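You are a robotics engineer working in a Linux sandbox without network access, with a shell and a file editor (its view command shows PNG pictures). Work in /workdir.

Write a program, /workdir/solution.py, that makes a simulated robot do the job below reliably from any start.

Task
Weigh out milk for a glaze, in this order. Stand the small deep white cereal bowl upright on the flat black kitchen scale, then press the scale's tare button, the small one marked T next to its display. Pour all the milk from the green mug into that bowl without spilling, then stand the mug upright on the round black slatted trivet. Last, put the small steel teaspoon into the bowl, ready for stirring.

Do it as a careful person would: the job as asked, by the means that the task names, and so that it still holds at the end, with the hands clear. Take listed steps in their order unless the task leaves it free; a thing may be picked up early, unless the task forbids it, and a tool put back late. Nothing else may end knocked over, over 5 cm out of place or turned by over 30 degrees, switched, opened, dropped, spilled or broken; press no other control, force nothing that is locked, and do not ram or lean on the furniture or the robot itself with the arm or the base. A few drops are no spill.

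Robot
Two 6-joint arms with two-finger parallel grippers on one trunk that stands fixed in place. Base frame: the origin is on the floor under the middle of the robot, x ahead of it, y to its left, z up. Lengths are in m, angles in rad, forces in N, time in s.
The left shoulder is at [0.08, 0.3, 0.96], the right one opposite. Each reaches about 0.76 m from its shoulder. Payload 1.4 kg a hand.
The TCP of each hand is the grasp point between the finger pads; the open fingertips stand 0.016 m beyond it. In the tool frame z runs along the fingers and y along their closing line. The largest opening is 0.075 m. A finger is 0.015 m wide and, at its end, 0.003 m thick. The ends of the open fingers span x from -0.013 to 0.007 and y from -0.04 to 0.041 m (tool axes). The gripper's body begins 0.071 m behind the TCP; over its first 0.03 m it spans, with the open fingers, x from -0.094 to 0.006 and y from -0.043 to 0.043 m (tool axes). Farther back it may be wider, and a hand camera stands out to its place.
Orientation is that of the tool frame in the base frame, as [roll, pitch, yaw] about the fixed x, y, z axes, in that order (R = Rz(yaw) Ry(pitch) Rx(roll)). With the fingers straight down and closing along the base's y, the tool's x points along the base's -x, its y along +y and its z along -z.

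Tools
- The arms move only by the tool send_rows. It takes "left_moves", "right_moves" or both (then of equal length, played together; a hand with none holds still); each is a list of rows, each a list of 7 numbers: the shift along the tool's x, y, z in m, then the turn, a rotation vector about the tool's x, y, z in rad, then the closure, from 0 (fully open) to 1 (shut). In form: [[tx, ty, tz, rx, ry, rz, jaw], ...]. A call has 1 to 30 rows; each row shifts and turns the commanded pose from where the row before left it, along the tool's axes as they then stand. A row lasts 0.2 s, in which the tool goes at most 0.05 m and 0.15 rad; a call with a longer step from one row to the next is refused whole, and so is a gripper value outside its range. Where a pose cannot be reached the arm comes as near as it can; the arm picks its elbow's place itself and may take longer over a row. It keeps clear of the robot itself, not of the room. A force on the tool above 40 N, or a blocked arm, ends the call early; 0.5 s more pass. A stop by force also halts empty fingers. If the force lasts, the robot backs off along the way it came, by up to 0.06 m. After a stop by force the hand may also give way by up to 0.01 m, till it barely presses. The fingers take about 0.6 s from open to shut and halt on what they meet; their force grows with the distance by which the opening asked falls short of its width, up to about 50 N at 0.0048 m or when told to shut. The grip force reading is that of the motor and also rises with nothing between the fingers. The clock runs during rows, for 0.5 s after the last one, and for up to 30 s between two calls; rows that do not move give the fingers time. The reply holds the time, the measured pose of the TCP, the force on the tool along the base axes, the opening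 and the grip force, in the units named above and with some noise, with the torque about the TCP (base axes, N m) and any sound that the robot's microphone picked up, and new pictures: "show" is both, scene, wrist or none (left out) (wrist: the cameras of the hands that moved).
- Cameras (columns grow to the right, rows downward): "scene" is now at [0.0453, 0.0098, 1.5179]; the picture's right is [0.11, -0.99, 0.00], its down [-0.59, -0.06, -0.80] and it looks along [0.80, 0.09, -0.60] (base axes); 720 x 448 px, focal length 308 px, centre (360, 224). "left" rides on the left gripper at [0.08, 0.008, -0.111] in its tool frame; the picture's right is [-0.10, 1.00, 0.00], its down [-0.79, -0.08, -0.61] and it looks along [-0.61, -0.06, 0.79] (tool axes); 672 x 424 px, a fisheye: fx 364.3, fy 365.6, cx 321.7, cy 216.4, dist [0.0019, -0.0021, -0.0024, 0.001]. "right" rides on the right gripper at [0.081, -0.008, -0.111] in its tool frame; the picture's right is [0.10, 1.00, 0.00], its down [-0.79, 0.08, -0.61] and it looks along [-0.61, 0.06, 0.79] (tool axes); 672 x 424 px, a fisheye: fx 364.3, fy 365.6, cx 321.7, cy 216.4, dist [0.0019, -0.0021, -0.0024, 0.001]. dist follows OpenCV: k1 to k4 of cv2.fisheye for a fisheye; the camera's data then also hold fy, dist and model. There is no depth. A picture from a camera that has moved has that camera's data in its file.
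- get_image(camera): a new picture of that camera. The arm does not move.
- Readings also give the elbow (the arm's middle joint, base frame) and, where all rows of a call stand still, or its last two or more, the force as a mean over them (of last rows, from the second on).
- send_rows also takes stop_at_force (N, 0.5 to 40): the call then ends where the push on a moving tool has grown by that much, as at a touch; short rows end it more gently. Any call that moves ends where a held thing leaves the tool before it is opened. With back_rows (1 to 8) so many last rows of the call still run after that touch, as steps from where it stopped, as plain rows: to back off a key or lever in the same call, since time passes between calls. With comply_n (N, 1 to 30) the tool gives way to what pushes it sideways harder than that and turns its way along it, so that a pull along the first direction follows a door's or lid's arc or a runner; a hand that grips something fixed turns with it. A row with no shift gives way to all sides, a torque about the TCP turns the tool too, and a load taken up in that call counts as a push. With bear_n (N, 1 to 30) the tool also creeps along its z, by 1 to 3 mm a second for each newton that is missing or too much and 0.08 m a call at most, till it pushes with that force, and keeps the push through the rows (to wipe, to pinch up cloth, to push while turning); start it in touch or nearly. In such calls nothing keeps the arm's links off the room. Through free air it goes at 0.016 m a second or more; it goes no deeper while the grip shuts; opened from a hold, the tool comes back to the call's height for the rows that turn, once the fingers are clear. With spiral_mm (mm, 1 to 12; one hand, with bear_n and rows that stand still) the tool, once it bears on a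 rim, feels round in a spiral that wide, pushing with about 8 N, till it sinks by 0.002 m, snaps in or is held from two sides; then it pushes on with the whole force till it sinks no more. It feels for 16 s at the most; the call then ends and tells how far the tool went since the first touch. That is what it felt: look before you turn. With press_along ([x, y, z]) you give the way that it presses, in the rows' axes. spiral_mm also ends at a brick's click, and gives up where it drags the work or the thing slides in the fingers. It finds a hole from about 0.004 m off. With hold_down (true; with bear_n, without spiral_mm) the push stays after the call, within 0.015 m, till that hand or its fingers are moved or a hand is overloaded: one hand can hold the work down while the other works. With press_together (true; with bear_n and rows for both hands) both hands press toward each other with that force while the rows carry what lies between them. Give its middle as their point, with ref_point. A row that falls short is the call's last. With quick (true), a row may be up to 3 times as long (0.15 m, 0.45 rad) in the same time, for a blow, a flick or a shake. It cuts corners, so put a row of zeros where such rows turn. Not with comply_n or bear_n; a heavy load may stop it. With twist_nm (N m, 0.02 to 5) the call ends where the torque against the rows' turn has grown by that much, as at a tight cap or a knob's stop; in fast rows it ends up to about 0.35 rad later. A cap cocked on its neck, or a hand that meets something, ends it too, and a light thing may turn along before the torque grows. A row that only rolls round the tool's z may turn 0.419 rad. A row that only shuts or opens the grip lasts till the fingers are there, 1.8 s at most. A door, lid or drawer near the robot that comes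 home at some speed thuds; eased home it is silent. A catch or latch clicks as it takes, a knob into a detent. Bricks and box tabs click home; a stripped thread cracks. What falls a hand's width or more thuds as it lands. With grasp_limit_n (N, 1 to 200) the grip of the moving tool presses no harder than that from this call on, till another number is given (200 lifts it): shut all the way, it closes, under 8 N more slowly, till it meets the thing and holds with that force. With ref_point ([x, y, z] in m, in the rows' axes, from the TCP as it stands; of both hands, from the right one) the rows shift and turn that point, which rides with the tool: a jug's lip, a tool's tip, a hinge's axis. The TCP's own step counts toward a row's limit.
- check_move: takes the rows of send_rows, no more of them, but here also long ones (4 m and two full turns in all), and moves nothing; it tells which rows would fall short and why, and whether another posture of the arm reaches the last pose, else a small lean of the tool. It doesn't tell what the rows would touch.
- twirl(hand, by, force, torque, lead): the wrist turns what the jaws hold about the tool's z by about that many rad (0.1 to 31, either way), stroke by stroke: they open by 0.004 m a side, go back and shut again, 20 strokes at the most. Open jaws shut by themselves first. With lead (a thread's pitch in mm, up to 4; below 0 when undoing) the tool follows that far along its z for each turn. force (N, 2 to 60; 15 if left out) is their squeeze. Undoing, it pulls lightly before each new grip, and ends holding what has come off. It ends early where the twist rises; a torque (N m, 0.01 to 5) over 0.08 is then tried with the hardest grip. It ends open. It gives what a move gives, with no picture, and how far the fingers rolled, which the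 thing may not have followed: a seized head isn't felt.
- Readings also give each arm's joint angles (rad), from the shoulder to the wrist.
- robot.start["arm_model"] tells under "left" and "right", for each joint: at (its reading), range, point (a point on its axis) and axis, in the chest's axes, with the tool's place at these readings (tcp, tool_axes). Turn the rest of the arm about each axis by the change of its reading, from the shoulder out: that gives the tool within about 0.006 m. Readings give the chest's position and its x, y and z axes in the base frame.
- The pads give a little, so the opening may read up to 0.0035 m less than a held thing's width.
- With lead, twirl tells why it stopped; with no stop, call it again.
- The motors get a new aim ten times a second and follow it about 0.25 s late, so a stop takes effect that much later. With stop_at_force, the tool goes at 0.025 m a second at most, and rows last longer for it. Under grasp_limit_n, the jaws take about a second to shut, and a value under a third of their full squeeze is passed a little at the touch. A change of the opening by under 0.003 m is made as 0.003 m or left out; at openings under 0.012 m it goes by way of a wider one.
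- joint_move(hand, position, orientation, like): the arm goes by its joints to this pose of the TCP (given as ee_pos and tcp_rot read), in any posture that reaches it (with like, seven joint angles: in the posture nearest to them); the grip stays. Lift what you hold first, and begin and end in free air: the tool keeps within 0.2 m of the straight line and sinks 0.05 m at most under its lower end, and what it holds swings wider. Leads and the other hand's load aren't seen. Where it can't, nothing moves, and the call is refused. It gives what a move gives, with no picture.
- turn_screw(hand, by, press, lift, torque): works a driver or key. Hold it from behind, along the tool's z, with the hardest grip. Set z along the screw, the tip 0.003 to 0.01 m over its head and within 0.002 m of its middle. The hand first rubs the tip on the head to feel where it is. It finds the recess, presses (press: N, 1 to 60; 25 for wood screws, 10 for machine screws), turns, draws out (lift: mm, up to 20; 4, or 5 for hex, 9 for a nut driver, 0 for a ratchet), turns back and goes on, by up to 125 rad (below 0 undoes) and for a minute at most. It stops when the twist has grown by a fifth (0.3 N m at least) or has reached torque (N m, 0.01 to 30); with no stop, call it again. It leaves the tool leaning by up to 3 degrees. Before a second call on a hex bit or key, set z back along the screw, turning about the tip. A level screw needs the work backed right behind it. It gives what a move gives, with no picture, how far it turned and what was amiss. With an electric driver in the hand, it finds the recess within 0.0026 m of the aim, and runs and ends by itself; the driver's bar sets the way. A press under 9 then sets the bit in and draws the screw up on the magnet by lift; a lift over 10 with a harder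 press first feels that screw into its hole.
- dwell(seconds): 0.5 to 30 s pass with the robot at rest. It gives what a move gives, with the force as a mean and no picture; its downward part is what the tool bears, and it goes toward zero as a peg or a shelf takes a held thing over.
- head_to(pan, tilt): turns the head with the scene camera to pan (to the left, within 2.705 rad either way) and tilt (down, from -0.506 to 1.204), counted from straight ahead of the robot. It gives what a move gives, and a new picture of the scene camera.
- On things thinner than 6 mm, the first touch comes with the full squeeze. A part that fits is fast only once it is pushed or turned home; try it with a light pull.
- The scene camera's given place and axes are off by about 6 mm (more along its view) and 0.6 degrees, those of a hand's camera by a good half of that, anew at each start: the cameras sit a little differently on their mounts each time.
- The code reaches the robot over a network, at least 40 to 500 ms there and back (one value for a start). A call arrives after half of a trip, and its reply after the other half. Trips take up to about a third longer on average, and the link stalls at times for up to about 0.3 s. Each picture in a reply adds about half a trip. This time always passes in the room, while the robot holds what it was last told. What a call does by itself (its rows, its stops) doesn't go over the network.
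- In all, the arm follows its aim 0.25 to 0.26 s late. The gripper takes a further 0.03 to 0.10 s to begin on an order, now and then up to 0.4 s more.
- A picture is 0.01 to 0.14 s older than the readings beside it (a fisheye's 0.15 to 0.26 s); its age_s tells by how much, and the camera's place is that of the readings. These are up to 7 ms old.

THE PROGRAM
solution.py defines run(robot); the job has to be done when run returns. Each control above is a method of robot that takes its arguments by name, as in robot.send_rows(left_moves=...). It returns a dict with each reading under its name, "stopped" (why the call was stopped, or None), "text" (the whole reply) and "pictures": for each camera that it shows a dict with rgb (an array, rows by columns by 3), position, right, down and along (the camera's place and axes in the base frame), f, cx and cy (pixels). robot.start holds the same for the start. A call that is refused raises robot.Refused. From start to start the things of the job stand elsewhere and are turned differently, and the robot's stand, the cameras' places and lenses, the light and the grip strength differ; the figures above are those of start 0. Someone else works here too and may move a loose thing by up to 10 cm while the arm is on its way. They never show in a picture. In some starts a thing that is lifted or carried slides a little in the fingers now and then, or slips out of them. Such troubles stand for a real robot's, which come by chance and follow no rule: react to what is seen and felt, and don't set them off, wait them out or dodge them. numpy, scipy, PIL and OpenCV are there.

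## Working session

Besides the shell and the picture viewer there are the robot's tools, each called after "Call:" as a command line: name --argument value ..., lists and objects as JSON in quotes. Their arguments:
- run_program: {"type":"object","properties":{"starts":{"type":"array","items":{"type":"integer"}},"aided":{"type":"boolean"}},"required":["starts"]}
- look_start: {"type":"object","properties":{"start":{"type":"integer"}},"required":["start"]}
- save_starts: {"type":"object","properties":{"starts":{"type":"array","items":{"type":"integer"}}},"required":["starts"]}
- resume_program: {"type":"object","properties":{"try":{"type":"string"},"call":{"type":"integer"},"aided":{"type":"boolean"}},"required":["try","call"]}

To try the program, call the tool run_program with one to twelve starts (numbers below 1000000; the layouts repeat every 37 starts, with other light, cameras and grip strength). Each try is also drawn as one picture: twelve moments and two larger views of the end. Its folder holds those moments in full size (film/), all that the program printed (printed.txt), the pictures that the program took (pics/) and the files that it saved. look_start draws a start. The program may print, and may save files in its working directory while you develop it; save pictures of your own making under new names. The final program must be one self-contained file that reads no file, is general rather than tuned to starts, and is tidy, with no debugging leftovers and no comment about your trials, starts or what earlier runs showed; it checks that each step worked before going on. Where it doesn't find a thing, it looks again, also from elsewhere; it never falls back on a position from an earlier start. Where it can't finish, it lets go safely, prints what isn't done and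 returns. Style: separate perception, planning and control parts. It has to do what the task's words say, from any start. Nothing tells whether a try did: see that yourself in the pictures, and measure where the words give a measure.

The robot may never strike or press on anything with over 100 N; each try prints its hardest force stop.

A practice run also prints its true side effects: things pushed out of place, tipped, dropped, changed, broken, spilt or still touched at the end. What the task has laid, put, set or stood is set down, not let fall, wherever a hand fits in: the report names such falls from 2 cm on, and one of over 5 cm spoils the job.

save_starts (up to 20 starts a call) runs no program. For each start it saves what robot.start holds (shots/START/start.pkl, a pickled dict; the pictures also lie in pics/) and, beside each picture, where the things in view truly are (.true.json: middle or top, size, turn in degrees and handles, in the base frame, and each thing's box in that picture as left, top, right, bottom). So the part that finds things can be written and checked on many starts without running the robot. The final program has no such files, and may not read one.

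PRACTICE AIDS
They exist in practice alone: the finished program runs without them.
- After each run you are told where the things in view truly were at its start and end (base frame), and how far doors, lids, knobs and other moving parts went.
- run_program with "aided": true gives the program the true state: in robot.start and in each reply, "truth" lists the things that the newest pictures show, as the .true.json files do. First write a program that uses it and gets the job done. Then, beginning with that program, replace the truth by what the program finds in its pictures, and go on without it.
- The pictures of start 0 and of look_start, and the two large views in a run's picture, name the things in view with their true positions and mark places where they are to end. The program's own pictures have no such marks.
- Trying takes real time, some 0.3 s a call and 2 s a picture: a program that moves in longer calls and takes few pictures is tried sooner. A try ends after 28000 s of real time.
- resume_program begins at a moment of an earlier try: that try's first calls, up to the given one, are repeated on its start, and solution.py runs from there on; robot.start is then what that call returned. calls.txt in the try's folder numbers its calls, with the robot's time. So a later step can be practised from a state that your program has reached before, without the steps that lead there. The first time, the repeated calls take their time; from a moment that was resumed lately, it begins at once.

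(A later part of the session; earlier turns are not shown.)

```bash
cd /workdir; cat src/d_plan.py
```

```text
# ======================================================================================
# Planning
# ======================================================================================

# Near full stretch an arm swings and jerks, so it keeps some of its length in hand: this much with a load,
# this much without one, and this much where a thing cannot be reached otherwise.
LOADED_SLACK, FREE_SLACK, LEAST_SLACK = 0.02, 0.011, 0.005


def hand_spheres(opening):
    """Spheres (x, y, z, radius in tool axes) that outline a hand."""
    finger = np.array([[-0.003, 0.002, 0.013, 0.004], [-0.001, 0.003, 0.0, 0.004], [-0.017, 0.003, 0.0, 0.004],
                       [-0.003, 0.007, -0.02, 0.007], [-0.028, 0.006, -0.02, 0.007], [-0.046, 0.008, -0.034, 0.008],
                       [-0.008, 0.013, -0.052, 0.013], [-0.036, 0.012, -0.052, 0.013], [-0.062, 0.012, -0.052, 0.013],
                       [-0.083, 0.012, -0.058, 0.013]]) + [0, opening / 2, 0, 0]
    body = [[x, y, -0.086, 0.015] for x in (-0.08, -0.044, -0.008) for y in (-0.035, 0.0, 0.035)]
    camera = [[0.088, -0.012, -0.12, 0.016], [0.088, 0.012, -0.12, 0.016], [0.05, 0, -0.117, 0.01]]
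    wrist = [[-0.044, 0, z, 0.038] for z in (-0.13, -0.17, -0.2)]
    return np.vstack([finger, finger * [1, -1, 1, 1], body, camera, wrist])


def thing_spheres(name, pose, swell=0.0):
    """Spheres that outline a thing at a pose."""
    if name == "spoon":
        return np.column_stack([pose @ (SPOON * [1, 0, 1]), SPOON[:, 1] + swell])
    points = pose @ skin(name)
    return np.column_stack([points, np.full(len(points), swell)])


def stood_off(pose, share=1.0):
    """The pose from which the fingers come in to a grasp, or that share of the way to it."""
    return pose.shifted(share * (0.012 * UP - 0.042 * pose.R[:, 2]))


class Planner:
    """Tells which poses one arm can take, how much room the hand has there, and how it gets there."""

    def __init__(self, side, belief):
        self.side, self.belief, self.kinematics = side, belief, belief.kinematics[side]

    def pose_at(self, q):
        read = self.kinematics.pose(q)
        return read.twisted(self.belief.hand_errors(self.side, q, read.R) @ self.belief.mean)

    def joints(self, pose):
        """The motor angles that truly put the hand at this pose, and the stretch that is left."""
        q, slack = self.kinematics.solve(pose)
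        for _ in range(2 if slack > -0.04 else 0):
            error = self.belief.hand_errors(self.side, q, pose.R) @ self.belief.mean
            q, slack = self.kinematics.solve(pose.twisted(-error))
        return q, slack

    def wrist_room(self, q):
        """How much farther the wrist can bend down. One that is bent farther than it reads stops well short."""
        offset = self.belief.mean[self.belief.block[self.side]][3]
        return self.kinematics.limits[3, 1] - 3 * max(offset, 0) - q[3]

    def margin(self, pose):
        """About how far the pose lies inside the arm's range (m)."""
        q, slack = self.joints(pose)
        return min(slack, 0.15 * (min(self.kinematics.room(q), self.wrist_room(q)) - 0.03))

    def forearm_room(self, pose):
        """How far the wrist end of the forearm stays above the table and the flat things on it."""
        return self.kinematics.chain(self.joints(pose)[0])[0][2, 2] - TABLE_Z - 0.07

    def pulled_in(self, pose, slack=FREE_SLACK):
        """The pose, drawn level toward the shoulder and tipped up as far as the arm's length and its wrist ask."""
        for _ in range(5):
            q, spare = self.joints(pose)
            missing, overbent = max(slack - spare, 0), max(0.04 - self.wrist_room(q), 0)
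            if missing < 1e-4 and overbent < 1e-3:
                break
            out = heading(self.kinematics.bearing(pose @ self.kinematics.wrist))
            pose = pose.turned(0.35 * overbent * np.cross(out, UP), pose.p).shifted(-missing * out)
        return pose

    def clearance(self, pose, spheres, ignore=()):
        return float(np.min(self.belief.gaps(pose @ spheres[:, :3], ignore) - spheres[:, 3]))

    def route(self, start, goal, opening, level=False):
        """Poses by way of which the hand and its load get to the goal clear of everything: along
        straight lines where the load has to stay level, else by the joints."""
        spheres, load = hand_spheres(opening), self.belief.carried(self.side)
        if load:
            spheres = np.vstack([spheres, thing_spheres(load, self.belief.in_hand(load))])
        wanted, climb, slack = (0.025, 0.2, LOADED_SLACK) if level else (0.03, 0.1, FREE_SLACK)
        ends = [(pose.p, self.clearance(pose, spheres) - 0.003) for pose in (start, goal)]

        def spare(a, b):
            qa, qb = self.joints(a)[0], self.joints(b)[0]
            poses = [a.toward(b, s) if level else self.pose_at(qa + s * (qb - qa)) for s in np.linspace(0, 1, 14)[1:]]
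            return min(self.clearance(pose, spheres) - min(wanted, *(gap + climb * norm(pose.p - p) for p, gap in ends))
                       for pose in poses)

        best = (-np.inf, None)
        lifts = (0.0, 0.02, 0.045, 0.07, 0.11) if level else (0.0, 0.04, 0.08, 0.13)
        for first, last in sorted(product(lifts, lifts), key=sum):
            stops = [pose.shifted(lift * UP) for pose, lift in ((start, first), (goal, last)) if lift]
            stops = [self.pulled_in(pose, slack) for pose in stops + [goal]]
            best = max(best, (min(map(spare, [start] + stops, stops)), stops), key=lambda route: route[0])
            if best[0] >= 0:
                break
        return best[1]

    def parking(self):
        sign = self.kinematics.sign
        return tool_at(self.kinematics.base + [0.24, 0.1 * sign, 0.1], 0.3 * sign, rad(62))

    def viewpoint(self, target, pitch, swing=0.0, roll=0.0):
        """A free pose near the one asked for, from which the hand's camera looks at the target."""
        bearing, spheres = self.kinematics.bearing(target), hand_spheres(FULL_OPENING)
        choices = product(rad([0, 20]), (1.0, 0.6, 0.0), np.arange(0.14, 0.3, 0.02), rad([0, 8, 16]))
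        poses = (tool_at(target, bearing + share * swing, pitch - lower - more, roll, point=(0, 0, distance))
                 for more, share, distance, lower in choices)
        return first_fitting(poses, lambda pose: min(self.margin(pose), self.clearance(pose, spheres) - 0.025),
                             0.015, "look from close by")


def first_fitting(candidates, margin_of, wanted, what):
    """The first candidate with the margin that is wanted, else the one with the widest margin."""
    best = (0.0, None)
    for candidate in candidates:
        best = max(best, (margin_of(candidate), candidate), key=lambda pair: pair[0])
        if best[0] >= wanted:
            break
    if best[1] is None:
        raise Setback(f"there is no way to {what}")
    return best[1]


def plan_set_down(plan, name, spot):
    """The hand's pose at which the held thing stands on a spot. If the thing has slid so far that
    the hand then has no room, it is left leaning on its foot's edge, from where it rights itself."""
    now, in_hand = plan.belief.thing(name), plan.belief.in_hand(name)
    kept = now.yaw + plan.kinematics.bearing(spot) - plan.kinematics.bearing(now.p)

    def hand_for(yaw, lean):
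        pose = upright(spot, yaw) @ in_hand.inverse()
        across = heading(azimuth(pose.R[:, 2]) + np.pi / 2)
        return pose.turned(lean * across, spot).shifted(FOOT_R[name] * np.sin(lean) * UP)

    def margin_of(pose):
        return min(0.4 * plan.margin(pose) + 0.011, plan.clearance(pose, hand_spheres(0.045)) - 0.004)

    for lean in rad([0, 5, 10, 15, 20, 25, 30]):
        poses = [hand_for(kept + aside, lean) for aside in rad(sorted(range(-90, 91, 6), key=abs))]
        if any(margin_of(pose) > 0 for pose in poses):
            break
    return first_fitting(poses, margin_of, 0.014, f"set the {name} down")


# ---- the bowl and the scale

BOWL_OPENING = 0.036
FINGERTIP = np.array([0.0, 0.0, 0.0175])


def bowl_spot(belief):
    """The middle of the scale's plate, or a little nearer to the arms where that is far for them."""
    spot, shift = belief.thing("scale") @ [0, 0.008, SCALE_H], np.zeros(3)
    for side, easy_reach in (("right", 0.74), ("left", 0.68)):
        arm = belief.kinematics[side]
        shift -= max(arm.distance(spot + shift) - easy_reach, 0) * heading(arm.bearing(spot))
    return spot + shift * 0.03 / max(norm(shift), 0.03)


def rim_pinch(around, lean, flare=rad(18), depth=0.027, wall=0.004):
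    """The pose, in the bowl's frame, that pinches its wall at an angle round it, leaning along the rim."""
    out = heading(around)
    down, along = -np.sin(flare) * out - np.cos(flare) * UP, np.sign(lean) * np.cross(UP, out)
    cos, sin = np.cos(lean), abs(np.sin(lean))
    x, z = sin * down - cos * along, cos * down + sin * along
    R = np.column_stack([x, np.cross(z, x), z])
    chord = depth * sin / cos + 0.015 * cos
    radius = (BOWL_R + np.sqrt((BOWL_R - wall) ** 2 - (chord / 2) ** 2)) / 2
    corner = BOWL_H * UP + radius * out + depth * down + (depth * sin / cos - chord / 2) * along
    return Pose(corner - R @ [0.003, 0, 0.017], R)


def plan_bowl_grasp(plan, spot):
    """The most upright pinch, in the bowl's frame, with which the arm also reaches the spot."""
    bowl = plan.belief.thing("bowl")
    bearing = plan.kinematics.bearing(bowl.p)
    placed_at = upright(spot, bowl.yaw + plan.kinematics.bearing(spot) - bearing)
    choices = product((10, 20, 30, 37, 44, 50, 56, 62), (0, 20, 35, 50, 65, 80), (1, -1))
    nearest = bearing - bowl.yaw + np.pi
    grasps = (rim_pinch(nearest + sign * rad(aside), sign * rad(lean)) for lean, aside, sign in choices)

    def margin_of(grasp):
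        poses = bowl @ grasp, placed_at @ grasp, placed_at.shifted(0.02 * UP) @ grasp, stood_off(bowl @ grasp)
        room = min(plan.clearance(pose, hand_spheres(BOWL_OPENING), ["bowl"]) for pose in poses[:2])
        return min(room - 0.002, *map(plan.margin, poses))

    return first_fitting(grasps, margin_of, FREE_SLACK, "carry the bowl to the scale")


def plan_press(plans):
    """The side of the arm that is to press the tare button, and the pose, in the scale's frame, at
    which its shut fingers just touch it."""
    scale = plans[0].belief.thing("scale")
    button = scale @ BUTTON
    choices = product((54, 50, 46), plans, (0, 15, -15, 30, -30), (-80, 80))
    presses = ((plan, tool_at(button, plan.kinematics.bearing(button) + rad(swing), rad(pitch), rad(roll), FINGERTIP))
               for pitch, plan, swing, roll in choices)

    def margin_of(press):
        plan, pose = press
        room = plan.clearance(pose, hand_spheres(0.0), ["button", "scale", "table"])
        return min(room, plan.margin(pose.shifted(0.015 * UP)) + 0.005)

    plan, pose = first_fitting(presses, margin_of, 0.016, "reach the tare button")
    return plan.side, scale.inverse() @ pose


# ---- the mug

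MUG_OPENING = 0.045
HANDLE_PITCHES = rad([27, 30, 24, 35])
# Pinches of the wall, from the firmest to the one that reaches farthest: pitch, and how far the tips pass the axis.
PINCHES = [(rad(28), 0.005), (rad(22), 0.005), (rad(17), 0.005), (rad(15), 0.0), (rad(13), -0.005),
           (rad(13), -0.009), (rad(13), -0.013)]


def handle_grasp(pitch):
    """The pose, in the mug's frame, that takes it by the handle. The fingertips stand against its wall
    under the handle's upper root, which keeps it from pivoting, and the camera stays off the table."""
    return tool_at(np.array([0.057, 0, max(0.051, 0.025 + 0.088 * np.cos(pitch) - 0.12 * np.sin(pitch))]), np.pi, pitch)


def wall_pinch(bearing, side, pitch, ahead):
    """The pose, in the mug's frame, that pinches its wall just under the rim, on its left (1) or right (-1)."""
    corner = (MUG_H - 0.004 - 0.015 * pitch) * UP + turn(UP * bearing) @ [ahead, side * (MUG_R - 0.004), 0]
    return tool_at(corner, bearing, pitch, point=(0.003, 0, 0.017))


def room_at_mug(plan, pose):
    """The room that the hand has to take a pose at the mug, and to come in to it."""
    room = plan.margin(pose) + 0.003
    for stage in (pose, stood_off(pose)) if room > 0 else ():
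        room = min(room, plan.clearance(stage, hand_spheres(MUG_OPENING), ["mug", "handle"]))
    return room


def plan_handle_grasp(plan, mug):
    """A grasp by the handle for the mug at this pose, or None."""
    if np.cos(mug.yaw - plan.kinematics.bearing(mug.p)) > -0.2:
        return None
    return next((grasp for grasp in map(handle_grasp, HANDLE_PITCHES) if room_at_mug(plan, mug @ grasp) > 0.007), None)


def mug_places(plan):
    """Free places near the mug that lie amid the other things, and so on the table."""
    belief, mug = plan.belief, plan.belief.thing("mug")
    radii = {"scale": SCALE_W / 2, "trivet": TRIVET_R, "mug": MUG_R, "spoon": 0.015}
    feet = [belief.thing(name) @ circle(radius, 0, 12) for name, radius in radii.items() if name in belief.resting()]
    hull = cv2.convexHull(np.vstack(feet)[:, :2].astype(np.float32))
    out = heading(plan.kinematics.bearing(mug.p))
    places = [mug.p - back * out + aside * np.cross(UP, out)
              for back, aside in product(np.arange(0, 0.16, 0.025), np.arange(-0.075, 0.08, 0.025))]

    def free(place):
        way = mug.p + np.linspace(0, 1, 9)[:, None] * (place - mug.p) + 0.012 * UP
        gaps = plan.belief.gaps(way, ["mug", "handle", "table"]) - MUG_R
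        inside = cv2.pointPolygonTest(hull, place[:2].tolist(), True)
        return gaps.min() >= min(gaps[0] - 0.001, 0.012) and gaps[-1] > 0.012 and inside > MUG_R

    return [mug.p] + [place for place in places if norm(place - mug.p) > 0.001 and free(place)]


def plan_mug_turn(plan):
    """The next pinch (in the mug's frame) and the pose to slide the mug to with it, on the shortest
    way to a mug whose handle can be taken. Angles are counted in steps from the handle."""
    mug, step, steps = plan.belief.thing("mug"), rad(10), np.arange(36)
    handle = np.column_stack([MUG_HANDLE[1:-1], np.full(len(MUG_HANDLE) - 2, 0.007)])

    def clears_handle(k, side):
        return np.abs(wrap(k * step + side * np.pi / 2)) > rad(55)

    def room(place, k, side, pinch):
        return room_at_mug(plan, upright(place, mug.yaw) @ wall_pinch(k * step, side, *pinch))

    def facing(place):
        return steps[np.cos(mug.yaw + steps * step - plan.kinematics.bearing(place)) > 0.2]

    def handle_is_free(pose):
        return plan.clearance(pose, handle, ["mug", "handle", "table"]) > 0.004

    def effort_left(place):
        """For each turn of the mug, the number of pinches that it would still need at this place."""
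        poses = [upright(place, mug.yaw + k * step) for k in steps]
        fits = np.array([plan_handle_grasp(plan, pose) is not None for pose in poses])
        effort = np.where(fits, 0.15 * sum(~np.roll(fits, shift) for shift in (-2, -1, 1, 2)), np.inf)
        ways = {side: [k for k in facing(place) if room(place, k, side, PINCHES[1]) > 0.013] for side in (1, -1)}
        for _, side in product(range(4 if all(map(handle_is_free, poses)) else 0), ways):
            for a, b in product(ways[side], repeat=2):
                one_more = np.where(clears_handle(a - steps, side), np.roll(effort, a - b) + 1, np.inf)
                effort = np.minimum(effort, one_more)
        return effort

    def slides_freely(pinch, goal, least):
        poses = (mug.toward(goal, share) for share in np.linspace(1, 0, 9)[:-1])
        return all(room_at_mug(plan, pose @ pinch) > least and handle_is_free(pose) for pose in poses)

    picks = [(wall_pinch(a * step, side, *pinch), rank, min(room(mug.p, a, side, pinch), 0.012))
             for a, side, (rank, pinch) in product(facing(mug.p), (1, -1), enumerate(PINCHES))
             if clears_handle(a, side)]
    least = min(0.008, max(spare for _, _, spare in picks) - 0.001)
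    options = []
    for place in mug_places(plan):
        effort, way = effort_left(place), norm(place - mug.p)
        for (pinch, rank, spare), k in product(picks, range(-14, 15)):
            if spare > max(least, -0.005) and np.isfinite(effort[k]) and (k or way):
                cost = effort[k] + 1.5 * way + 0.01 * abs(k) + 0.15 * rank - 50 * spare
                options.append((cost, pinch, spare, upright(place, mug.yaw + k * step)))
    for _, pinch, spare, goal in sorted(options, key=lambda option: option[0]):
        if slides_freely(pinch, goal, spare - 0.002):
            return pinch, goal
    raise Setback("there is no way to turn the mug's handle toward the hand")


class Pour:
    """A way to tip the mug to the left over the bowl. The lip moves in over the rim as the mug
    tips, and stays as low as the room between mug and bowl allows."""

    READY, TOP = rad(45), rad(116)
    TILTS, BACK = rad([0, 20, 40, 70, 116]), [0.105, 0.07, 0.045, 0.035, 0.015]
    HEIGHTS = np.arange(0.02, 0.13, 0.004)

    def __init__(self, plan, in_hand):
        self.plan, self.in_hand = plan, in_hand
        self.margin, self.short, self.lip, self.ways = -np.inf, 0.0, 0.0, (0.0, 0.0)
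        for short in (0.0, 0.01, 0.02, 0.03):
            for lip in rad([-90, -80, -100, -70, -110, -60]):
                margins, ways = zip(*(self.best_way(tilt, short, lip) for tilt in (self.READY, self.TOP)))
                if min(margins) > self.margin + 0.001:
                    self.margin, self.short, self.lip, self.ways = min(margins), short, lip, ways
            if self.margin > 0.008:
                break

    def best_way(self, tilt, short, lip):
        """The margin of reach at one tilt, and the direction of pouring that gives it."""
        def margin_of(way):
            pose = self.pose_for(tilt, short, lip, way)
            stretch = self.plan.joints(pose)[1] - LOADED_SLACK + 0.005
            room = min(self.plan.margin(pose), stretch, self.plan.forearm_room(pose), 0.015)
            return room - 0.002 * abs(way - np.pi / 2)

        return max((margin_of(way), way) for way in rad(np.arange(45, 136, 15)))

    def pose_for(self, tilt, short, lip, way):
        bowl = self.plan.belief.thing("bowl")
        bearing = self.plan.kinematics.bearing(bowl.p)
        toward = heading(bearing + way)
        R = turn(np.cross(UP, toward) * tilt) @ turn(UP * (bearing + way - lip))
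        at = bowl.p + BOWL_H * UP - np.interp(tilt, self.TILTS, self.BACK) * toward - short * heading(bearing)
        pose = Pose(at - R @ (MUG_R * heading(lip) + MUG_H * UP), R) @ self.in_hand.inverse()
        spheres = np.vstack([hand_spheres(0.014), thing_spheres("mug", self.in_hand, 0.006)])
        points = pose @ spheres[:, :3] + self.HEIGHTS[:, None, None] * UP
        room = np.min(self.plan.belief.gaps(points, ["mug", "handle", "spoon"]) - spheres[:, 3], axis=1)
        return pose.shifted(np.interp(0.012, np.maximum.accumulate(room), self.HEIGHTS) * UP)

    def pose(self, tilt):
        """The hand's pose at a tilt, for the mug as it now sits in the fingers."""
        self.in_hand = self.plan.belief.in_hand("mug")
        short = self.short + np.interp(tilt, [0.0, self.READY], [0.035, 0.0])
        return self.pose_for(tilt, short, self.lip, np.interp(tilt, [self.READY, self.TOP], self.ways))


# ---- the spoon

SPOON_OPENING = 0.023
SPOON_RELEASE = 0.02
SPOON_HELD_AT = 0.007
FINGER_END = np.array([[-0.008, 0.0, 0.018], [0.007, 0.0, 0.018]])


def spoon_and_ground(belief):
    """The spoon and what it lies on: the table, or the scale if it has fallen there."""
    return ["spoon", "table", "scale"] if belief.thing("spoon").p[2] > TABLE_Z + SCALE_H / 2 else ["spoon", "table"]


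def plan_spoon_turn(plan):
    """The pose to turn the spoon to first, or None. One that points away from the arm can only be
    taken the wrong way round for laying it into the bowl."""
    spoon = plan.belief.thing("spoon")
    bearing, spheres = plan.kinematics.bearing(spoon.p), thing_spheres("spoon", upright(np.zeros(3)))
    if np.cos(spoon.yaw - bearing) < np.cos(rad(44)):
        return None
    yaws = sorted(bearing + rad([-75, -60, 60, 75]), key=lambda yaw: abs(wrap(yaw - spoon.yaw)))
    poses, ignored = (upright(spoon.p, yaw) for yaw in yaws), spoon_and_ground(plan.belief)
    return first_fitting(poses, lambda pose: plan.clearance(pose, spheres, ignored), 0.015, "turn the spoon")


def plan_spoon_grasp(plan):
    """The pose, in the spoon's frame, that has the shut fingers' ends on the table under its arched handle.
    The finger toward the robot should be the higher one and close to the spoon, or it may catch on the
    table's edge."""
    spoon, turned = plan.belief.thing("spoon"), plan_spoon_turn(plan)
    safe_side, place = 8 * np.sin(spoon.yaw), np.array([SPOON_HELD_AT, -0.002 * np.sin(spoon.yaw), 0.0])
    straight_down = np.diag([-1, 1, -1] if turned else [1, -1, -1])
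    choices = sorted(product(range(-28, 29, 8), range(-32, 33, 4), range(-24, 25, 4)),
                     key=lambda c: 0.7 * abs(c[0] - 12) + abs(c[1] - safe_side) + 0.7 * abs(c[2]))
    turns = (turn(UP * rad(skew)) @ turn([rad(aside), 0, 0]) @ turn([0, -rad(lean), 0]) @ straight_down
             for lean, aside, skew in choices)
    grasps = (Pose(place - np.r_[0.011 * R[:2, 2], min(FINGER_END @ R[2])], R) for R in turns)

    def room(pose):
        clearance = plan.clearance(pose, hand_spheres(SPOON_OPENING), spoon_and_ground(plan.belief))
        return min(clearance, plan.margin(pose) - 0.002, plan.margin(pose.shifted(0.01 * UP)))

    return first_fitting(grasps, lambda grasp: min(room(pose @ grasp) for pose in filter(None, (spoon, turned))),
                         0.006, "take the spoon")


def spoon_outlooks(plan):
    """Free poses from which the whole spoon shows. They are much like the grasp, so the hand errs alike in both."""
    spoon, grasp = plan.belief.thing("spoon"), plan_spoon_grasp(plan)
    poses = (plan.pulled_in(spoon @ grasp.shifted([ahead * np.sign(grasp.R[0, 0]), 0, height]))
             for ahead, height in ((0.04, 0.045), (0.02, 0.07), (0.04, 0.1)))
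    return [pose for pose in poses if plan.clearance(pose, hand_spheres(FULL_OPENING)) > 0.012]


def plan_spoon_rest(plan):
    """The hand's pose, in the bowl's frame, at which the held spoon lies as flat in the bowl as the fingers allow."""
    bowl, in_hand = plan.belief.thing("bowl"), plan.belief.in_hand("spoon")
    bearing, shaft = plan.kinematics.bearing(bowl.p), spread(SPOON * [1, 0, 1], 40, closed=False)
    rings = [*spread(BOWL_WALL[2:], 6, closed=False), BOWL_WALL[-1]]
    wall = bowl @ np.vstack([circle(radius - 0.002, z, 72) for radius, z in rings])
    hand, options = hand_spheres(SPOON_RELEASE), []
    for swing, pitch, roll in product(range(-45, 46, 15), range(0, 56, 6), range(-105, 106, 5)):
        pose = tool_at(bowl.p + 0.013 * UP, bearing + rad(swing), rad(pitch), rad(roll), in_hand @ shaft[-1])
        along = (pose @ in_hand).R[:, 0]
        slope = np.arctan2(-along[2], norm(along[:2]))
        for past in (0.02, 0.01, 0.0, -0.01) if rad(32) < slope < rad(60) else ():
            options.append((slope - 4 * past + 0.1 * abs(rad(swing)), pose.shifted(past * unit(along * [1, 1, 0]))))

    def off_wall(points):
        return np.linalg.norm(points[:, None] - wall, axis=-1).min(1) - 0.002

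    def margin_of(pose):
        room = min(plan.margin(pose), plan.margin(pose.shifted(0.05 * UP)) + 0.01)
        for stage in (pose, pose.shifted(-0.015 * pose.R[:, 2])) if room > 0 else ():
            room = min(room, np.min(off_wall(stage @ hand[:, :3]) - hand[:, 3]), plan.clearance(stage, hand, ["bowl"]))
        return min(room, off_wall(pose @ in_hand @ shaft).min() + 0.003) if room > 0 else room

    poses = (pose for _, pose in sorted(options, key=lambda option: option[0]))
    return bowl.inverse() @ first_fitting(poses, margin_of, 0.008, "lay the spoon into the bowl")
```

```bash
cd /workdir; cat src/e_ctl.py
```

```text
# ======================================================================================
# Control
# ======================================================================================

class Link:
    """The robot, with its newest readings, the sounds heard so far, and the way that each arm has last swung."""

    def __init__(self, robot):
        self.robot, self.reply, self.sounds = robot, robot.start, []
        self.swung, self.halted = dict.fromkeys(SIDES, 0.0), False

    def call(self, tool, **arguments):
        try:
            reply = getattr(self.robot, tool)(**arguments)
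        except self.robot.Refused as refusal:
            self.halted = True
            raise Setback(f"{tool} was refused: {refusal}") from refusal
        self.sounds.append(reply.get("heard") or "")
        before, self.reply = self.reply, {**self.reply, **reply}
        for side in SIDES:
            swing = read_joints(self.reply, side)[0] - read_joints(before, side)[0]
            self.swung[side] = np.clip(self.swung[side] + swing / 0.005, -1, 1)
        if reply.get("stopped"):
            self.halted = True
            raise Setback(f"{tool} was stopped: {reply['stopped']}")


class Arm:
    """Moves one hand through true poses. The joints are soft and stick, so the command leads the
    aim by the friction, by the sag under a load, and by whatever else the readings show."""

    FRICTION = rad([0.15, 0.8, 0.65, 0.5, 0.33, 0.33])
    SOFTNESS = 1 / np.array([80, 80, 80, 10, 10, 10])
    BENDING = np.array([0, -0.5, 1, -0.5, 0, 0])
    LEAST_BEND = 0.24
    ROW_TIME = 0.2
    HEAVY, LANDING = 2.5, 0.008

    def __init__(self, side, link, belief):
        self.side, self.link, self.belief = side, link, belief
        self.plan = Planner(side, belief)
        self.kinematics = self.plan.kinematics
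        self.closure, self.opened = 0.0, FULL_OPENING
        self.weight, self.weight_at = 0.0, np.zeros(3)
        self.catch_up()

    def catch_up(self):
        """Start from the readings, as after a stop: the command is then where the joints would be without load."""
        self.aim = self.kinematics.solve(read_pose(self.link.reply, self.side))[0]
        self.weight = max(self.weight, 0.0)
        self.command = self.kinematics.pose(self.aim - self.weight * self.sag(self.aim))
        self.lead, self.bias = np.zeros(6), np.zeros(6)
        self.parked = False

    def lose_load(self):
        """Go on without a load that has left the fingers: the hand has then risen to its command."""
        self.aim, self.weight = self.kinematics.solve(self.command)[0], 0.0
        self.lead, self.bias = np.zeros(6), np.zeros(6)

    def anchor(self):
        """Give the present command outright, so that rows again start from a known one."""
        self.link.call("joint_move", hand=self.side, position=self.command.p.tolist(),
                       orientation=Rotation.from_matrix(self.command.R).as_euler("xyz").tolist())

    @property
    def opening(self):
        return self.link.reply[self.side + "_opening"]

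    @property
    def pose(self):
        """Where the hand truly is."""
        return self.belief.hand(self.side)

    @property
    def aimed(self):
        """Where the hand is meant to be."""
        return self.plan.pose_at(self.aim)

    def sag(self, q):
        """How far the joints give for each newton that the hand carries."""
        lever = self.kinematics.pose(q).R @ self.weight_at
        return self.SOFTNESS * (self.kinematics.jacobian(q).T @ np.r_[np.cross(lever, -UP), -UP])

    def weigh(self):
        """The load on the hand, reckoned from how far the joints hang from their aim. How the elbow
        is bent is left out, since that hardly moves the hand when the arm is stretched."""
        patterns = np.column_stack([self.sag(self.aim), self.BENDING]) / self.FRICTION[:, None]
        hang = (read_joints(self.link.reply, self.side) - self.aim - self.bias) / self.FRICTION
        return float(np.clip(self.weight + np.linalg.lstsq(patterns, hang, rcond=None)[0][0], 2.2, 5.5))

    def rows_through(self, path, weight=None, rows_each=1):
        """Rows along a path of joint angles, over which the load made up for changes to `weight`."""
        rows = []
        weights = np.linspace(self.weight, self.weight if weight is None else weight, len(path) + 1)[1:]
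        for q, self.weight in zip(path, weights):
            self.lead = np.clip(self.lead + 3 * (q - self.aim), -self.FRICTION, self.FRICTION)
            self.bias *= np.exp(-norm(q - self.aim) / 0.5)
            self.aim = q
            motors = q + self.lead + self.bias - self.weight * self.sag(q)
            motors += max(self.kinematics.straight + self.LEAST_BEND - motors[2], 0) * self.BENDING
            motors = np.clip(motors, *(self.kinematics.limits + [0.01, -0.01]).T)
            origin, goal = self.command, self.kinematics.pose(motors)
            twist = origin.twist_to(goal)
            count = rows_each + int(max(norm(twist[:3]) / 0.145, norm(twist[3:]) / 0.048))
            for k in range(1, count + 1):
                target = origin.toward(goal, k / count)
                step = self.command.inverse() @ target
                rows.append([*step.p.tolist(), *turn_of(step.R).tolist(), self.closure])
                self.command = target
        return rows

    def send(self, rows, **options):
        for first in range(0, len(rows), 30):
            self.link.call("send_rows", **{self.side + "_moves": rows[first:first + 30]}, **options)

    def follow(self, pose_at, speed, turn_rate, in_joints=False, weight=None):
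        """Follow a path, given as a function of the share done, with a gentle start and end. A heavy load
        comes to rest from above: after a rise it hangs so far under the command that it passes for blocked."""
        weight = self.weight if weight is None else weight
        as_pose = self.kinematics.pose if in_joints else (lambda pose: pose)
        probes = [as_pose(pose_at(share)) for share in np.linspace(0, 1, 9)]
        twists = np.array([a.twist_to(b) for a, b in zip(probes, probes[1:])])
        seconds = max(np.linalg.norm(twists[:, 3:], axis=1).sum() / speed,
                      np.linalg.norm(twists[:, :3], axis=1).sum() / turn_rate, abs(weight - self.weight) / 2.5)
        count = int(np.ceil(seconds / self.ROW_TIME)) + 1
        pace = np.minimum(np.minimum(np.arange(count) + 0.7, np.arange(count)[::-1] + 0.7), 3.0)
        shares = np.cumsum(pace) / pace.sum()
        path, landing = [pose_at(share) for share in shares], []
        if weight > self.HEAVY and path[-1].p[2] > probes[-3].p[2] - 0.002:
            landing = [path[-1].shifted(share * self.LANDING * UP) for share in (0.85, 0.55, 0.25, 0.0)]
            path = [pose.shifted(share * self.LANDING * UP) for pose, share in zip(path, shares)]
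        if not in_joints:
            path, landing = ([self.plan.joints(self.plan.pulled_in(pose, LEAST_SLACK))[0] for pose in part]
                             for part in (path, landing))
        self.parked = False
        self.send(self.rows_through(path, weight) + self.rows_through(landing))

    def line(self, goal, speed=0.07, turn_rate=0.4, weight=None):
        origin = self.aimed
        self.follow(lambda share: origin.toward(goal, share), speed, turn_rate, weight=weight)

    def travel(self, goal, speed=0.17):
        """Go to a pose by the joints, round whatever stands in the way."""
        for stop in self.plan.route(self.aimed, goal, self.opening):
            origin, target = self.aim, self.plan.joints(stop)[0]
            self.follow(lambda share: origin + share * (target - origin), speed, 3.3 * speed, in_joints=True)

    def carry(self, goal):
        """Go to a pose along straight lines, which keep the load level."""
        for stop in self.plan.route(self.aimed, goal, self.opening, level=True):
            self.line(stop, weight=self.weigh())

    def settle(self, goal, tolerance=0.002):
        """Creep until the readings put the hand at the goal; each try may miss it by a little more."""
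        goal = self.plan.pulled_in(goal, LEAST_SLACK)
        for allowed in tolerance * np.array([1.0, 1.3, 2.0, 2.5]):
            twist = self.pose.twist_to(goal)
            if norm(twist[3:]) < allowed and norm(twist[:3]) < 12 * allowed:
                break
            target = self.plan.joints(goal)[0]
            J = self.kinematics.jacobian(target) * np.array([0.15] * 3 + [1.0] * 3)[:, None]
            error = np.linalg.solve(J.T @ J + 0.015 ** 2 * np.eye(6), J.T @ np.r_[0.15 * twist[:3], twist[3:]])
            reverse = (error * self.lead < 0) & (np.abs(error) > 0.003)
            self.bias = np.clip(self.bias + error - (target - self.aim), -self.FRICTION - 0.005, self.FRICTION + 0.005)
            self.lead = np.where(reverse, -0.4 * self.lead, self.lead)
            self.send(self.rows_through([target], rows_each=3))

    def expect_load(self, at):
        self.weight_at = self.aimed.inverse() @ at

    def bear(self, weight):
        """Where the hand is, take up a light load; below 0 the hand presses down."""
        self.line(self.aimed, weight=weight)

    def grip(self, opening, force=200):
        self.closure = float(np.clip(1 - opening / FULL_OPENING, 0, 1))
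        self.send([[0.0] * 6 + [self.closure]] * 2, grasp_limit_n=force)

    def open(self, opening):
        """Set the opening that the fingers come with, and go back to when they let go."""
        self.opened = opening
        self.grip(opening)

    def park(self):
        if not self.parked:
            self.travel(self.plan.parking())
            self.anchor()
            self.parked = True
```

```bash
cd /workdir; cat src/f_job.py
```

```text
# ======================================================================================
# The job
# ======================================================================================

class Job:
    """The steps of the job. Each starts from what is seen and held, so it can be begun afresh."""

    TRIES = 8
    WORKPLACE = (0.42, 0.92, -0.55, 0.65)
    HEAD_POSES = ((0.05, 0.78), (0.35, 0.66), (-0.25, 0.66))
    HELD_BETWEEN = {"bowl": (0.003, 0.018), "mug": (0.007, 0.02), "spoon": (0.0006, 0.011)}
    LONGEST_SLIDE = 0.024
    POURING_RATE = rad(25)
    ZERO_WIDTH = 0.535

    def __init__(self, robot):
        self.link = Link(robot)
        self.belief = Belief(self.link)
        self.left, self.right = self.arms = [Arm(side, self.link, self.belief) for side in SIDES]
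        self.taken_from = {}

    # ---- looking

    def snap(self, source):
        """Take a picture. Those of the hands come late, so the arm first has to be at rest for a while."""
        if source in SIDES:
            self.link.call("dwell", seconds=0.6)
        self.link.call("get_image", camera=source)
        return self.belief.take(source)

    def outlooks(self):
        """Pictures of the table from one place after another."""
        for pan, tilt in self.HEAD_POSES:
            self.link.call("head_to", pan=pan, tilt=tilt)
            yield self.belief.take("scene")
        self.link.call("head_to", pan=self.HEAD_POSES[0][0], tilt=self.HEAD_POSES[0][1])
        for arm in self.arms:
            if not self.belief.carried(arm.side):
                arm.travel(tool_at(arm.kinematics.base + [0.34, -0.12 * arm.kinematics.sign, 0.1], 0.0, rad(68)))
                yield self.snap(arm.side)
                arm.park()

    def survey(self, *needed):
        """Look over the table until the things that are needed have been seen. Whatever has been
        moved is searched for near its last place first."""
        belief, seen = self.belief, set(self.belief.carrier)
        for picture in self.outlooks():
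            supports = belief.update(picture)
            for name in (*OUTLINED, "spoon"):
                if name in seen or (supports.get(name) or 0) >= belief.SUPPORTED:
                    seen.add(name)
                elif name in needed or supports.get(name) is not None:
                    near = [region_round(belief.thing(name).p, 0.14)] if belief.knows(name) else []
                    if any(belief.locate(picture, name, region) for region in near + [self.WORKPLACE]):
                        seen.add(name)
            if seen.issuperset(needed):
                return
        raise Setback("cannot find the " + " and the ".join(sorted(set(needed) - seen)))

    def look(self, arm, *needed, fingers=False):
        """Correct the belief by a picture from the hand, and by one from the head if it holds something.
        A thing that is needed and has been moved is searched for; if it has gone far, plans are void."""
        belief, load = self.belief, self.belief.carried(arm.side)
        if load:
            self.check_hold(arm)
        pictures = [self.snap(arm.side)]
        if fingers:
            belief.fit_fingers(pictures[0])
        supports = [belief.update(pictures[0])]
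        if load and needed:
            pictures.append(self.snap("scene"))
            supports.append(belief.update(pictures[1]))
        for name in needed:
            shown, place = [support[name] for support in supports if support[name] is not None], belief.thing(name).p
            if shown and max(shown) < belief.SUPPORTED:
                found = any(belief.locate(picture, name, region_round(place, 0.12)) for picture in pictures)
                if not found or norm(belief.thing(name).p - place) > 0.025:
                    raise Setback(f"the {name} is not where it was")
        return pictures[0]

    def view(self, arm, name, pitch, swing=0, roll=0, point=(0, 0, 0)):
        """Look at a point of a thing from close by (angles in degrees)."""
        arm.travel(arm.plan.viewpoint(self.belief.thing(name) @ point, rad(pitch), rad(swing), rad(roll)))
        return self.look(arm, name, fingers=True)

    def scale_shows_zero(self, arm):
        """Read the display with a free hand's camera, and take that hand away again."""
        for pitch, swing, roll in ((68, 0, 0), (50, -15, 60), (50, 15, -60)):
            width = display_width(self.belief, self.view(arm, "scale", pitch, swing, roll, DISPLAY_AT))
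            if width is not None:
                arm.park()
                return width < self.ZERO_WIDTH
        raise Setback("cannot read the scale's display")

    def spoon_lies_in_bowl(self):
        arm = self.left
        shows = any(steel_in_bowl(self.belief, self.view(arm, "bowl", *outlook, point=(0, 0, 0.05))) > 0.008
                    for outlook in ((50, -20, 70), (50, 20, -70)))
        arm.park()
        return shows

    def find_handle(self, arm):
        """Look at the mug from several sides until it is plain where its handle points."""
        votes = 0
        for count, outlook in enumerate(((45, 30, -75), (45, -30, 75), (55, 0, 0), (35, 50, -75), (35, -50, 75))):
            votes = votes + handle_votes(self.belief, self.view(arm, "mug", *outlook, point=(0, 0, 0.04)))
            if count and handle_yaw(votes) is not None:
                return self.belief.turn_to("mug", handle_yaw(votes))
        raise Setback("cannot see the mug's handle")

    def stands_on(self, name, base, within):
        pose = self.belief.thing(name)
        offset = pose.p - self.belief.thing(base).p
        return name in self.belief.resting() and pose.tilt < rad(8) and norm(offset[:2]) < within and offset[2] > 0.01

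    # ---- handling

    def holds(self, arm):
        load = self.belief.carried(arm.side)
        return load is not None and self.HELD_BETWEEN[load][0] < arm.opening < self.HELD_BETWEEN[load][1]

    def holds_well(self, arm):
        return self.holds(arm) and self.belief.slide(self.belief.carried(arm.side)) < self.LONGEST_SLIDE

    def check_hold(self, arm):
        if not self.holds(arm):
            raise Setback(f"the {self.belief.carried(arm.side)} is not in the fingers")

    def reach_for(self, arm, name, grasp, opening):
        """Bring the fingers round a thing, by a grasp that is given in the thing's frame, and half shut them."""
        def goal(share):
            return stood_off(self.belief.thing(name) @ grasp, share)

        arm.open(opening)
        arm.travel(goal(1.0))
        arm.settle(arm.plan.pulled_in(goal(1.0)), 0.005)
        self.look(arm, name)
        arm.line(goal(0.22), speed=0.04)
        arm.settle(goal(0.22))
        self.look(arm, name)
        arm.line(goal(0.0), speed=0.015)
        arm.settle(goal(0.0), 0.0015)
        for share in (0.67, 0.45):
            arm.grip(share * opening)

    def lift(self, arm, name, weight):
        """Shut the fingers on a thing and raise it a little."""
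        self.taken_from[name] = pose = self.belief.thing(name)
        arm.grip(0.0)
        self.belief.put(name, pose, arm.side)
        self.check_hold(arm)
        arm.expect_load(pose.p + 0.04 * UP)
        raised = arm.plan.pulled_in(arm.aimed.shifted(0.035 * UP), LOADED_SLACK if weight else FREE_SLACK)
        arm.line(raised, speed=0.025, weight=weight)
        self.check_hold(arm)

    def set_down(self, arm, name, spot, *base):
        """Stand the held thing on a spot, which is given as a function of the belief."""
        self.look(arm, *base)
        arm.carry(plan_set_down(arm.plan, name, spot()).shifted(0.02 * UP))
        self.look(arm, *base)
        goal = plan_set_down(arm.plan, name, spot())
        arm.line(goal.shifted(0.008 * UP), speed=0.03)
        arm.line(goal.shifted(-0.003 * UP), speed=0.015)
        self.let_go(arm)
        self.withdraw(arm)

    def put_back(self, arm):
        load = self.belief.carried(arm.side)
        self.set_down(arm, load, lambda: self.taken_from[load].p)

    def let_go(self, arm):
        """Hand the load over to what lies under it, and open the fingers."""
        load = self.belief.carried(arm.side)
        if load:
            pose = self.belief.thing(load)
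            self.belief.put(load, upright(np.r_[pose.p[:2], self.belief.height_under(pose.p)], pose.yaw))
        if arm.weight:
            arm.bear(0.0)
        arm.grip(arm.opened)

    def withdraw(self, arm):
        arm.line(stood_off(arm.aimed), speed=0.03)
        arm.park()
        arm.open(FULL_OPENING)

    def slide(self, arm, name, goal):
        """Shut the fingers on a thing, slide it to a pose with its weight taken off the table, and let go."""
        pose, hand = self.belief.thing(name), arm.aimed
        arm.grip(0.0, force=35)
        if arm.opening > 0.002:
            arm.expect_load(pose.p + 0.04 * UP)
            arm.bear(2.3)
            arm.follow(lambda share: pose.toward(goal, share) @ pose.inverse() @ hand, 0.035, 0.28)
        self.belief.put(name, goal if arm.opening > 0.002 else pose)
        self.let_go(arm)

    def take_mug(self):
        """Take the mug by its handle, after turning it as often as that asks."""
        arm = self.right
        for _ in range(7):
            self.find_handle(arm)
            mug = self.belief.thing("mug")
            grasp = plan_handle_grasp(arm.plan, mug)
            if grasp:
                self.reach_for(arm, "mug", grasp, MUG_OPENING)
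                if self.belief.locate(self.snap(arm.side), "mug", region_round(mug.p, 0.05)):
                    self.belief.turn_to("mug", azimuth(arm.pose.p - self.belief.thing("mug").p))
                return self.lift(arm, "mug", 3.7)
            pinch, goal = plan_mug_turn(arm.plan)
            self.reach_for(arm, "mug", pinch, MUG_OPENING)
            self.slide(arm, "mug", goal)
            arm.line(stood_off(arm.aimed), speed=0.03)
            arm.anchor()
        raise Setback("the mug's handle does not come round")

    def reach_for_spoon(self, arm):
        """Bring the fingers round the spoon's neck, which arches clear of the table. A spoon that has
        been in the fingers before may lie on its back, so they then go right down."""
        belief = self.belief
        for outlook in spoon_outlooks(arm.plan):
            arm.travel(outlook)
            if belief.locate(self.look(arm, fingers=True), "spoon", region_round(belief.thing("spoon").p, 0.075)):
                break
        else:
            raise Setback("the spoon is not where it was")
        grasp = belief.thing("spoon") @ plan_spoon_grasp(arm.plan)
        arm.open(SPOON_OPENING)
        for height, speed in ((0.022, 0.05), (0.01, 0.015), (-0.001 if "spoon" in self.taken_from else 0.002, 0.015)):
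            arm.line(grasp.shifted(height * UP), speed)
            arm.settle(grasp.shifted(height * UP))

    def take_spoon(self):
        """Take the spoon, after turning it if it points the wrong way."""
        arm = self.left
        for _ in range(3):
            self.survey("spoon", "bowl")
            self.reach_for_spoon(arm)
            goal = plan_spoon_turn(arm.plan)
            if goal is None:
                return self.lift(arm, "spoon", 0.0)
            self.slide(arm, "spoon", goal)
            self.withdraw(arm)
        raise Setback("the spoon does not come round")

    # ---- the steps

    def stand_bowl(self):
        arm = self.left
        if not self.holds(arm):
            self.survey(*OUTLINED, "spoon")
            if self.stands_on("bowl", "scale", 0.045):
                return
            self.view(arm, "scale", 60)
            self.view(arm, "bowl", 65, -15, -50)
            self.reach_for(arm, "bowl", plan_bowl_grasp(arm.plan, bowl_spot(self.belief)), BOWL_OPENING)
            self.lift(arm, "bowl", 3.0)
        self.set_down(arm, "bowl", lambda: bowl_spot(self.belief), "scale")
        self.survey("bowl", "scale")
        if not self.stands_on("bowl", "scale", 0.045):
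            raise Setback("the bowl does not stand on the scale")

    def press_tare(self):
        side, press = plan_press([arm.plan for arm in self.arms])
        arm = self.arms[SIDES.index(side)]

        def above(height):
            return (self.belief.thing("scale") @ press).shifted(height * UP)

        self.view(arm, "scale", 55, 0, -60, DISPLAY_AT)
        arm.open(0.0)
        arm.travel(stood_off(above(0.01), 0.7))
        self.look(arm, "scale")
        arm.line(above(0.012), speed=0.03)
        arm.settle(above(0.012))
        self.look(arm, "scale")
        arm.settle(above(0.01))
        self.link.sounds.clear()
        arm.line(above(-0.003), speed=0.02)
        arm.expect_load(arm.aimed @ FINGERTIP)
        for force in (1.5, 3.0, 4.5):
            if not any("click" in sound for sound in self.link.sounds):
                arm.bear(-force)
        arm.line(stood_off(above(0.003)), speed=0.03, weight=0.0)
        if not self.scale_shows_zero(arm):
            raise Setback("the scale does not show zero")
        arm.open(FULL_OPENING)

    def pour_milk(self):
        arm = self.right
        if self.holds(arm) and not self.holds_well(arm):
            self.put_back(arm)
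        if not self.holds(arm):
            self.survey("bowl", "mug")
            self.take_mug()

        def check_grasp(*needed):
            self.look(arm, *needed)
            if not self.holds_well(arm):
                raise Setback("the mug has slid too far in the fingers")

        def tip(start, end, turn_rate, poured=0.0):
            arm.follow(lambda share: pour.pose(start + share * (end - start)), 0.15 * turn_rate + 0.01, turn_rate,
                       weight=arm.weigh() - poured)

        check_grasp("bowl")
        pour = Pour(arm.plan, self.belief.in_hand("mug"))
        arm.carry(pour.pose(0.0))
        check_grasp("bowl")
        for start, end in ((0.0, Pour.READY / 2), (Pour.READY / 2, Pour.READY)):
            tip(start, end, 0.25)
            check_grasp("bowl")
        # A slow trickle would run down the outside of the mug, so the milk goes out in one sweep.
        tip(Pour.READY, Pour.TOP, self.POURING_RATE, poured=0.6)
        self.link.call("dwell", seconds=3.0)
        self.look(arm)
        emptied = self.belief.thing("mug").tilt > rad(105)
        tip(Pour.TOP, 0.0, 0.5)
        arm.carry(plan_set_down(arm.plan, "mug", self.taken_from["mug"].p).shifted(0.025 * UP))
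        if self.scale_shows_zero(self.left) or not emptied:
            raise Setback("the milk has not all gone into the bowl")

    def stand_mug(self):
        arm = self.right
        if not self.holds(arm):
            self.survey("mug", "trivet")
            if self.stands_on("mug", "trivet", 0.04):
                return
            self.take_mug()
        self.set_down(arm, "mug", lambda: self.belief.thing("trivet") @ (TRIVET_H * UP), "trivet")
        self.survey("mug", "trivet")
        if not self.stands_on("mug", "trivet", 0.04):
            raise Setback("the mug does not stand on the trivet")

    def lay_spoon(self):
        arm = self.left
        if not self.holds(arm):
            if "spoon" in self.taken_from and self.spoon_lies_in_bowl():
                return
            self.take_spoon()
        rest = plan_spoon_rest(arm.plan)

        def above(height):
            return (self.belief.thing("bowl") @ rest).shifted(height * UP)

        arm.travel(above(0.075), speed=0.1)
        self.look(arm, "bowl")
        arm.line(arm.plan.pulled_in(above(0.028)), speed=0.04)
        arm.settle(arm.plan.pulled_in(above(0.028)), 0.003)
        self.look(arm, "bowl")
        arm.line(above(0.0), speed=0.02)
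        arm.settle(above(0.0), 0.004)
        arm.open(SPOON_RELEASE)
        self.belief.forget("spoon")
        arm.line(arm.aimed.shifted(-0.04 * arm.aimed.R[:, 2]), speed=0.02)
        if not self.spoon_lies_in_bowl():
            raise Setback("the spoon does not lie in the bowl")

    # ---- going through with it

    def recover(self):
        """Raise full hands a little, take empty ones out of the way, and see how things now stand."""
        halted, self.link.halted = self.link.halted, False
        for arm in self.arms:
            if self.belief.carried(arm.side) and arm.weight and not self.holds(arm):
                arm.lose_load()
            if halted:
                arm.catch_up()
        for arm in self.arms:
            if self.holds(arm) and halted:
                arm.line(arm.aimed.shifted(0.025 * UP), speed=0.03)
                arm.anchor()
            elif not self.holds(arm) and not arm.parked:
                self.let_go(arm)
                self.withdraw(arm)
        self.survey()

    def attempt(self, step):
        """Try a step until it has worked; returns whether it has."""
        for count in range(self.TRIES):
            try:
                if count:
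                    self.recover()
                step()
                return True
            except Setback as setback:
                print(f"Setback: {setback}.")
        return False

    def put_all_back(self):
        for arm in filter(self.holds, self.arms):
            self.put_back(arm)

    def put_all_down(self):
        """Lower whatever is still held onto what lies under it, and take the hands away."""
        for arm in filter(self.holds, self.arms):
            load = self.belief.carried(arm.side)
            gap = self.belief.gaps(thing_spheres(load, self.belief.thing(load))[:, :3]).min()
            arm.line(arm.aimed.shifted(-max(gap, 0.0) * UP), speed=0.02)
            self.let_go(arm)
        self.recover()

    def begin(self):
        for arm in self.arms:
            arm.park()

    def do(self):
        steps = [("move the arms out of view", self.begin),
                 ("stand the bowl on the scale", self.stand_bowl),
                 ("press tare", self.press_tare),
                 ("pour the milk into the bowl", self.pour_milk),
                 ("stand the mug on the trivet", self.stand_mug),
                 ("put the teaspoon into the bowl", self.lay_spoon)]
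        while steps and self.attempt(steps[0][1]):
            steps.pop(0)
        if steps:
            self.attempt(self.recover)
            self.attempt(self.put_all_back)
            self.attempt(self.put_all_down)
            print("Not done: " + "; ".join(name for name, _ in steps) + ".")


def run(robot):
    Job(robot).do()
```

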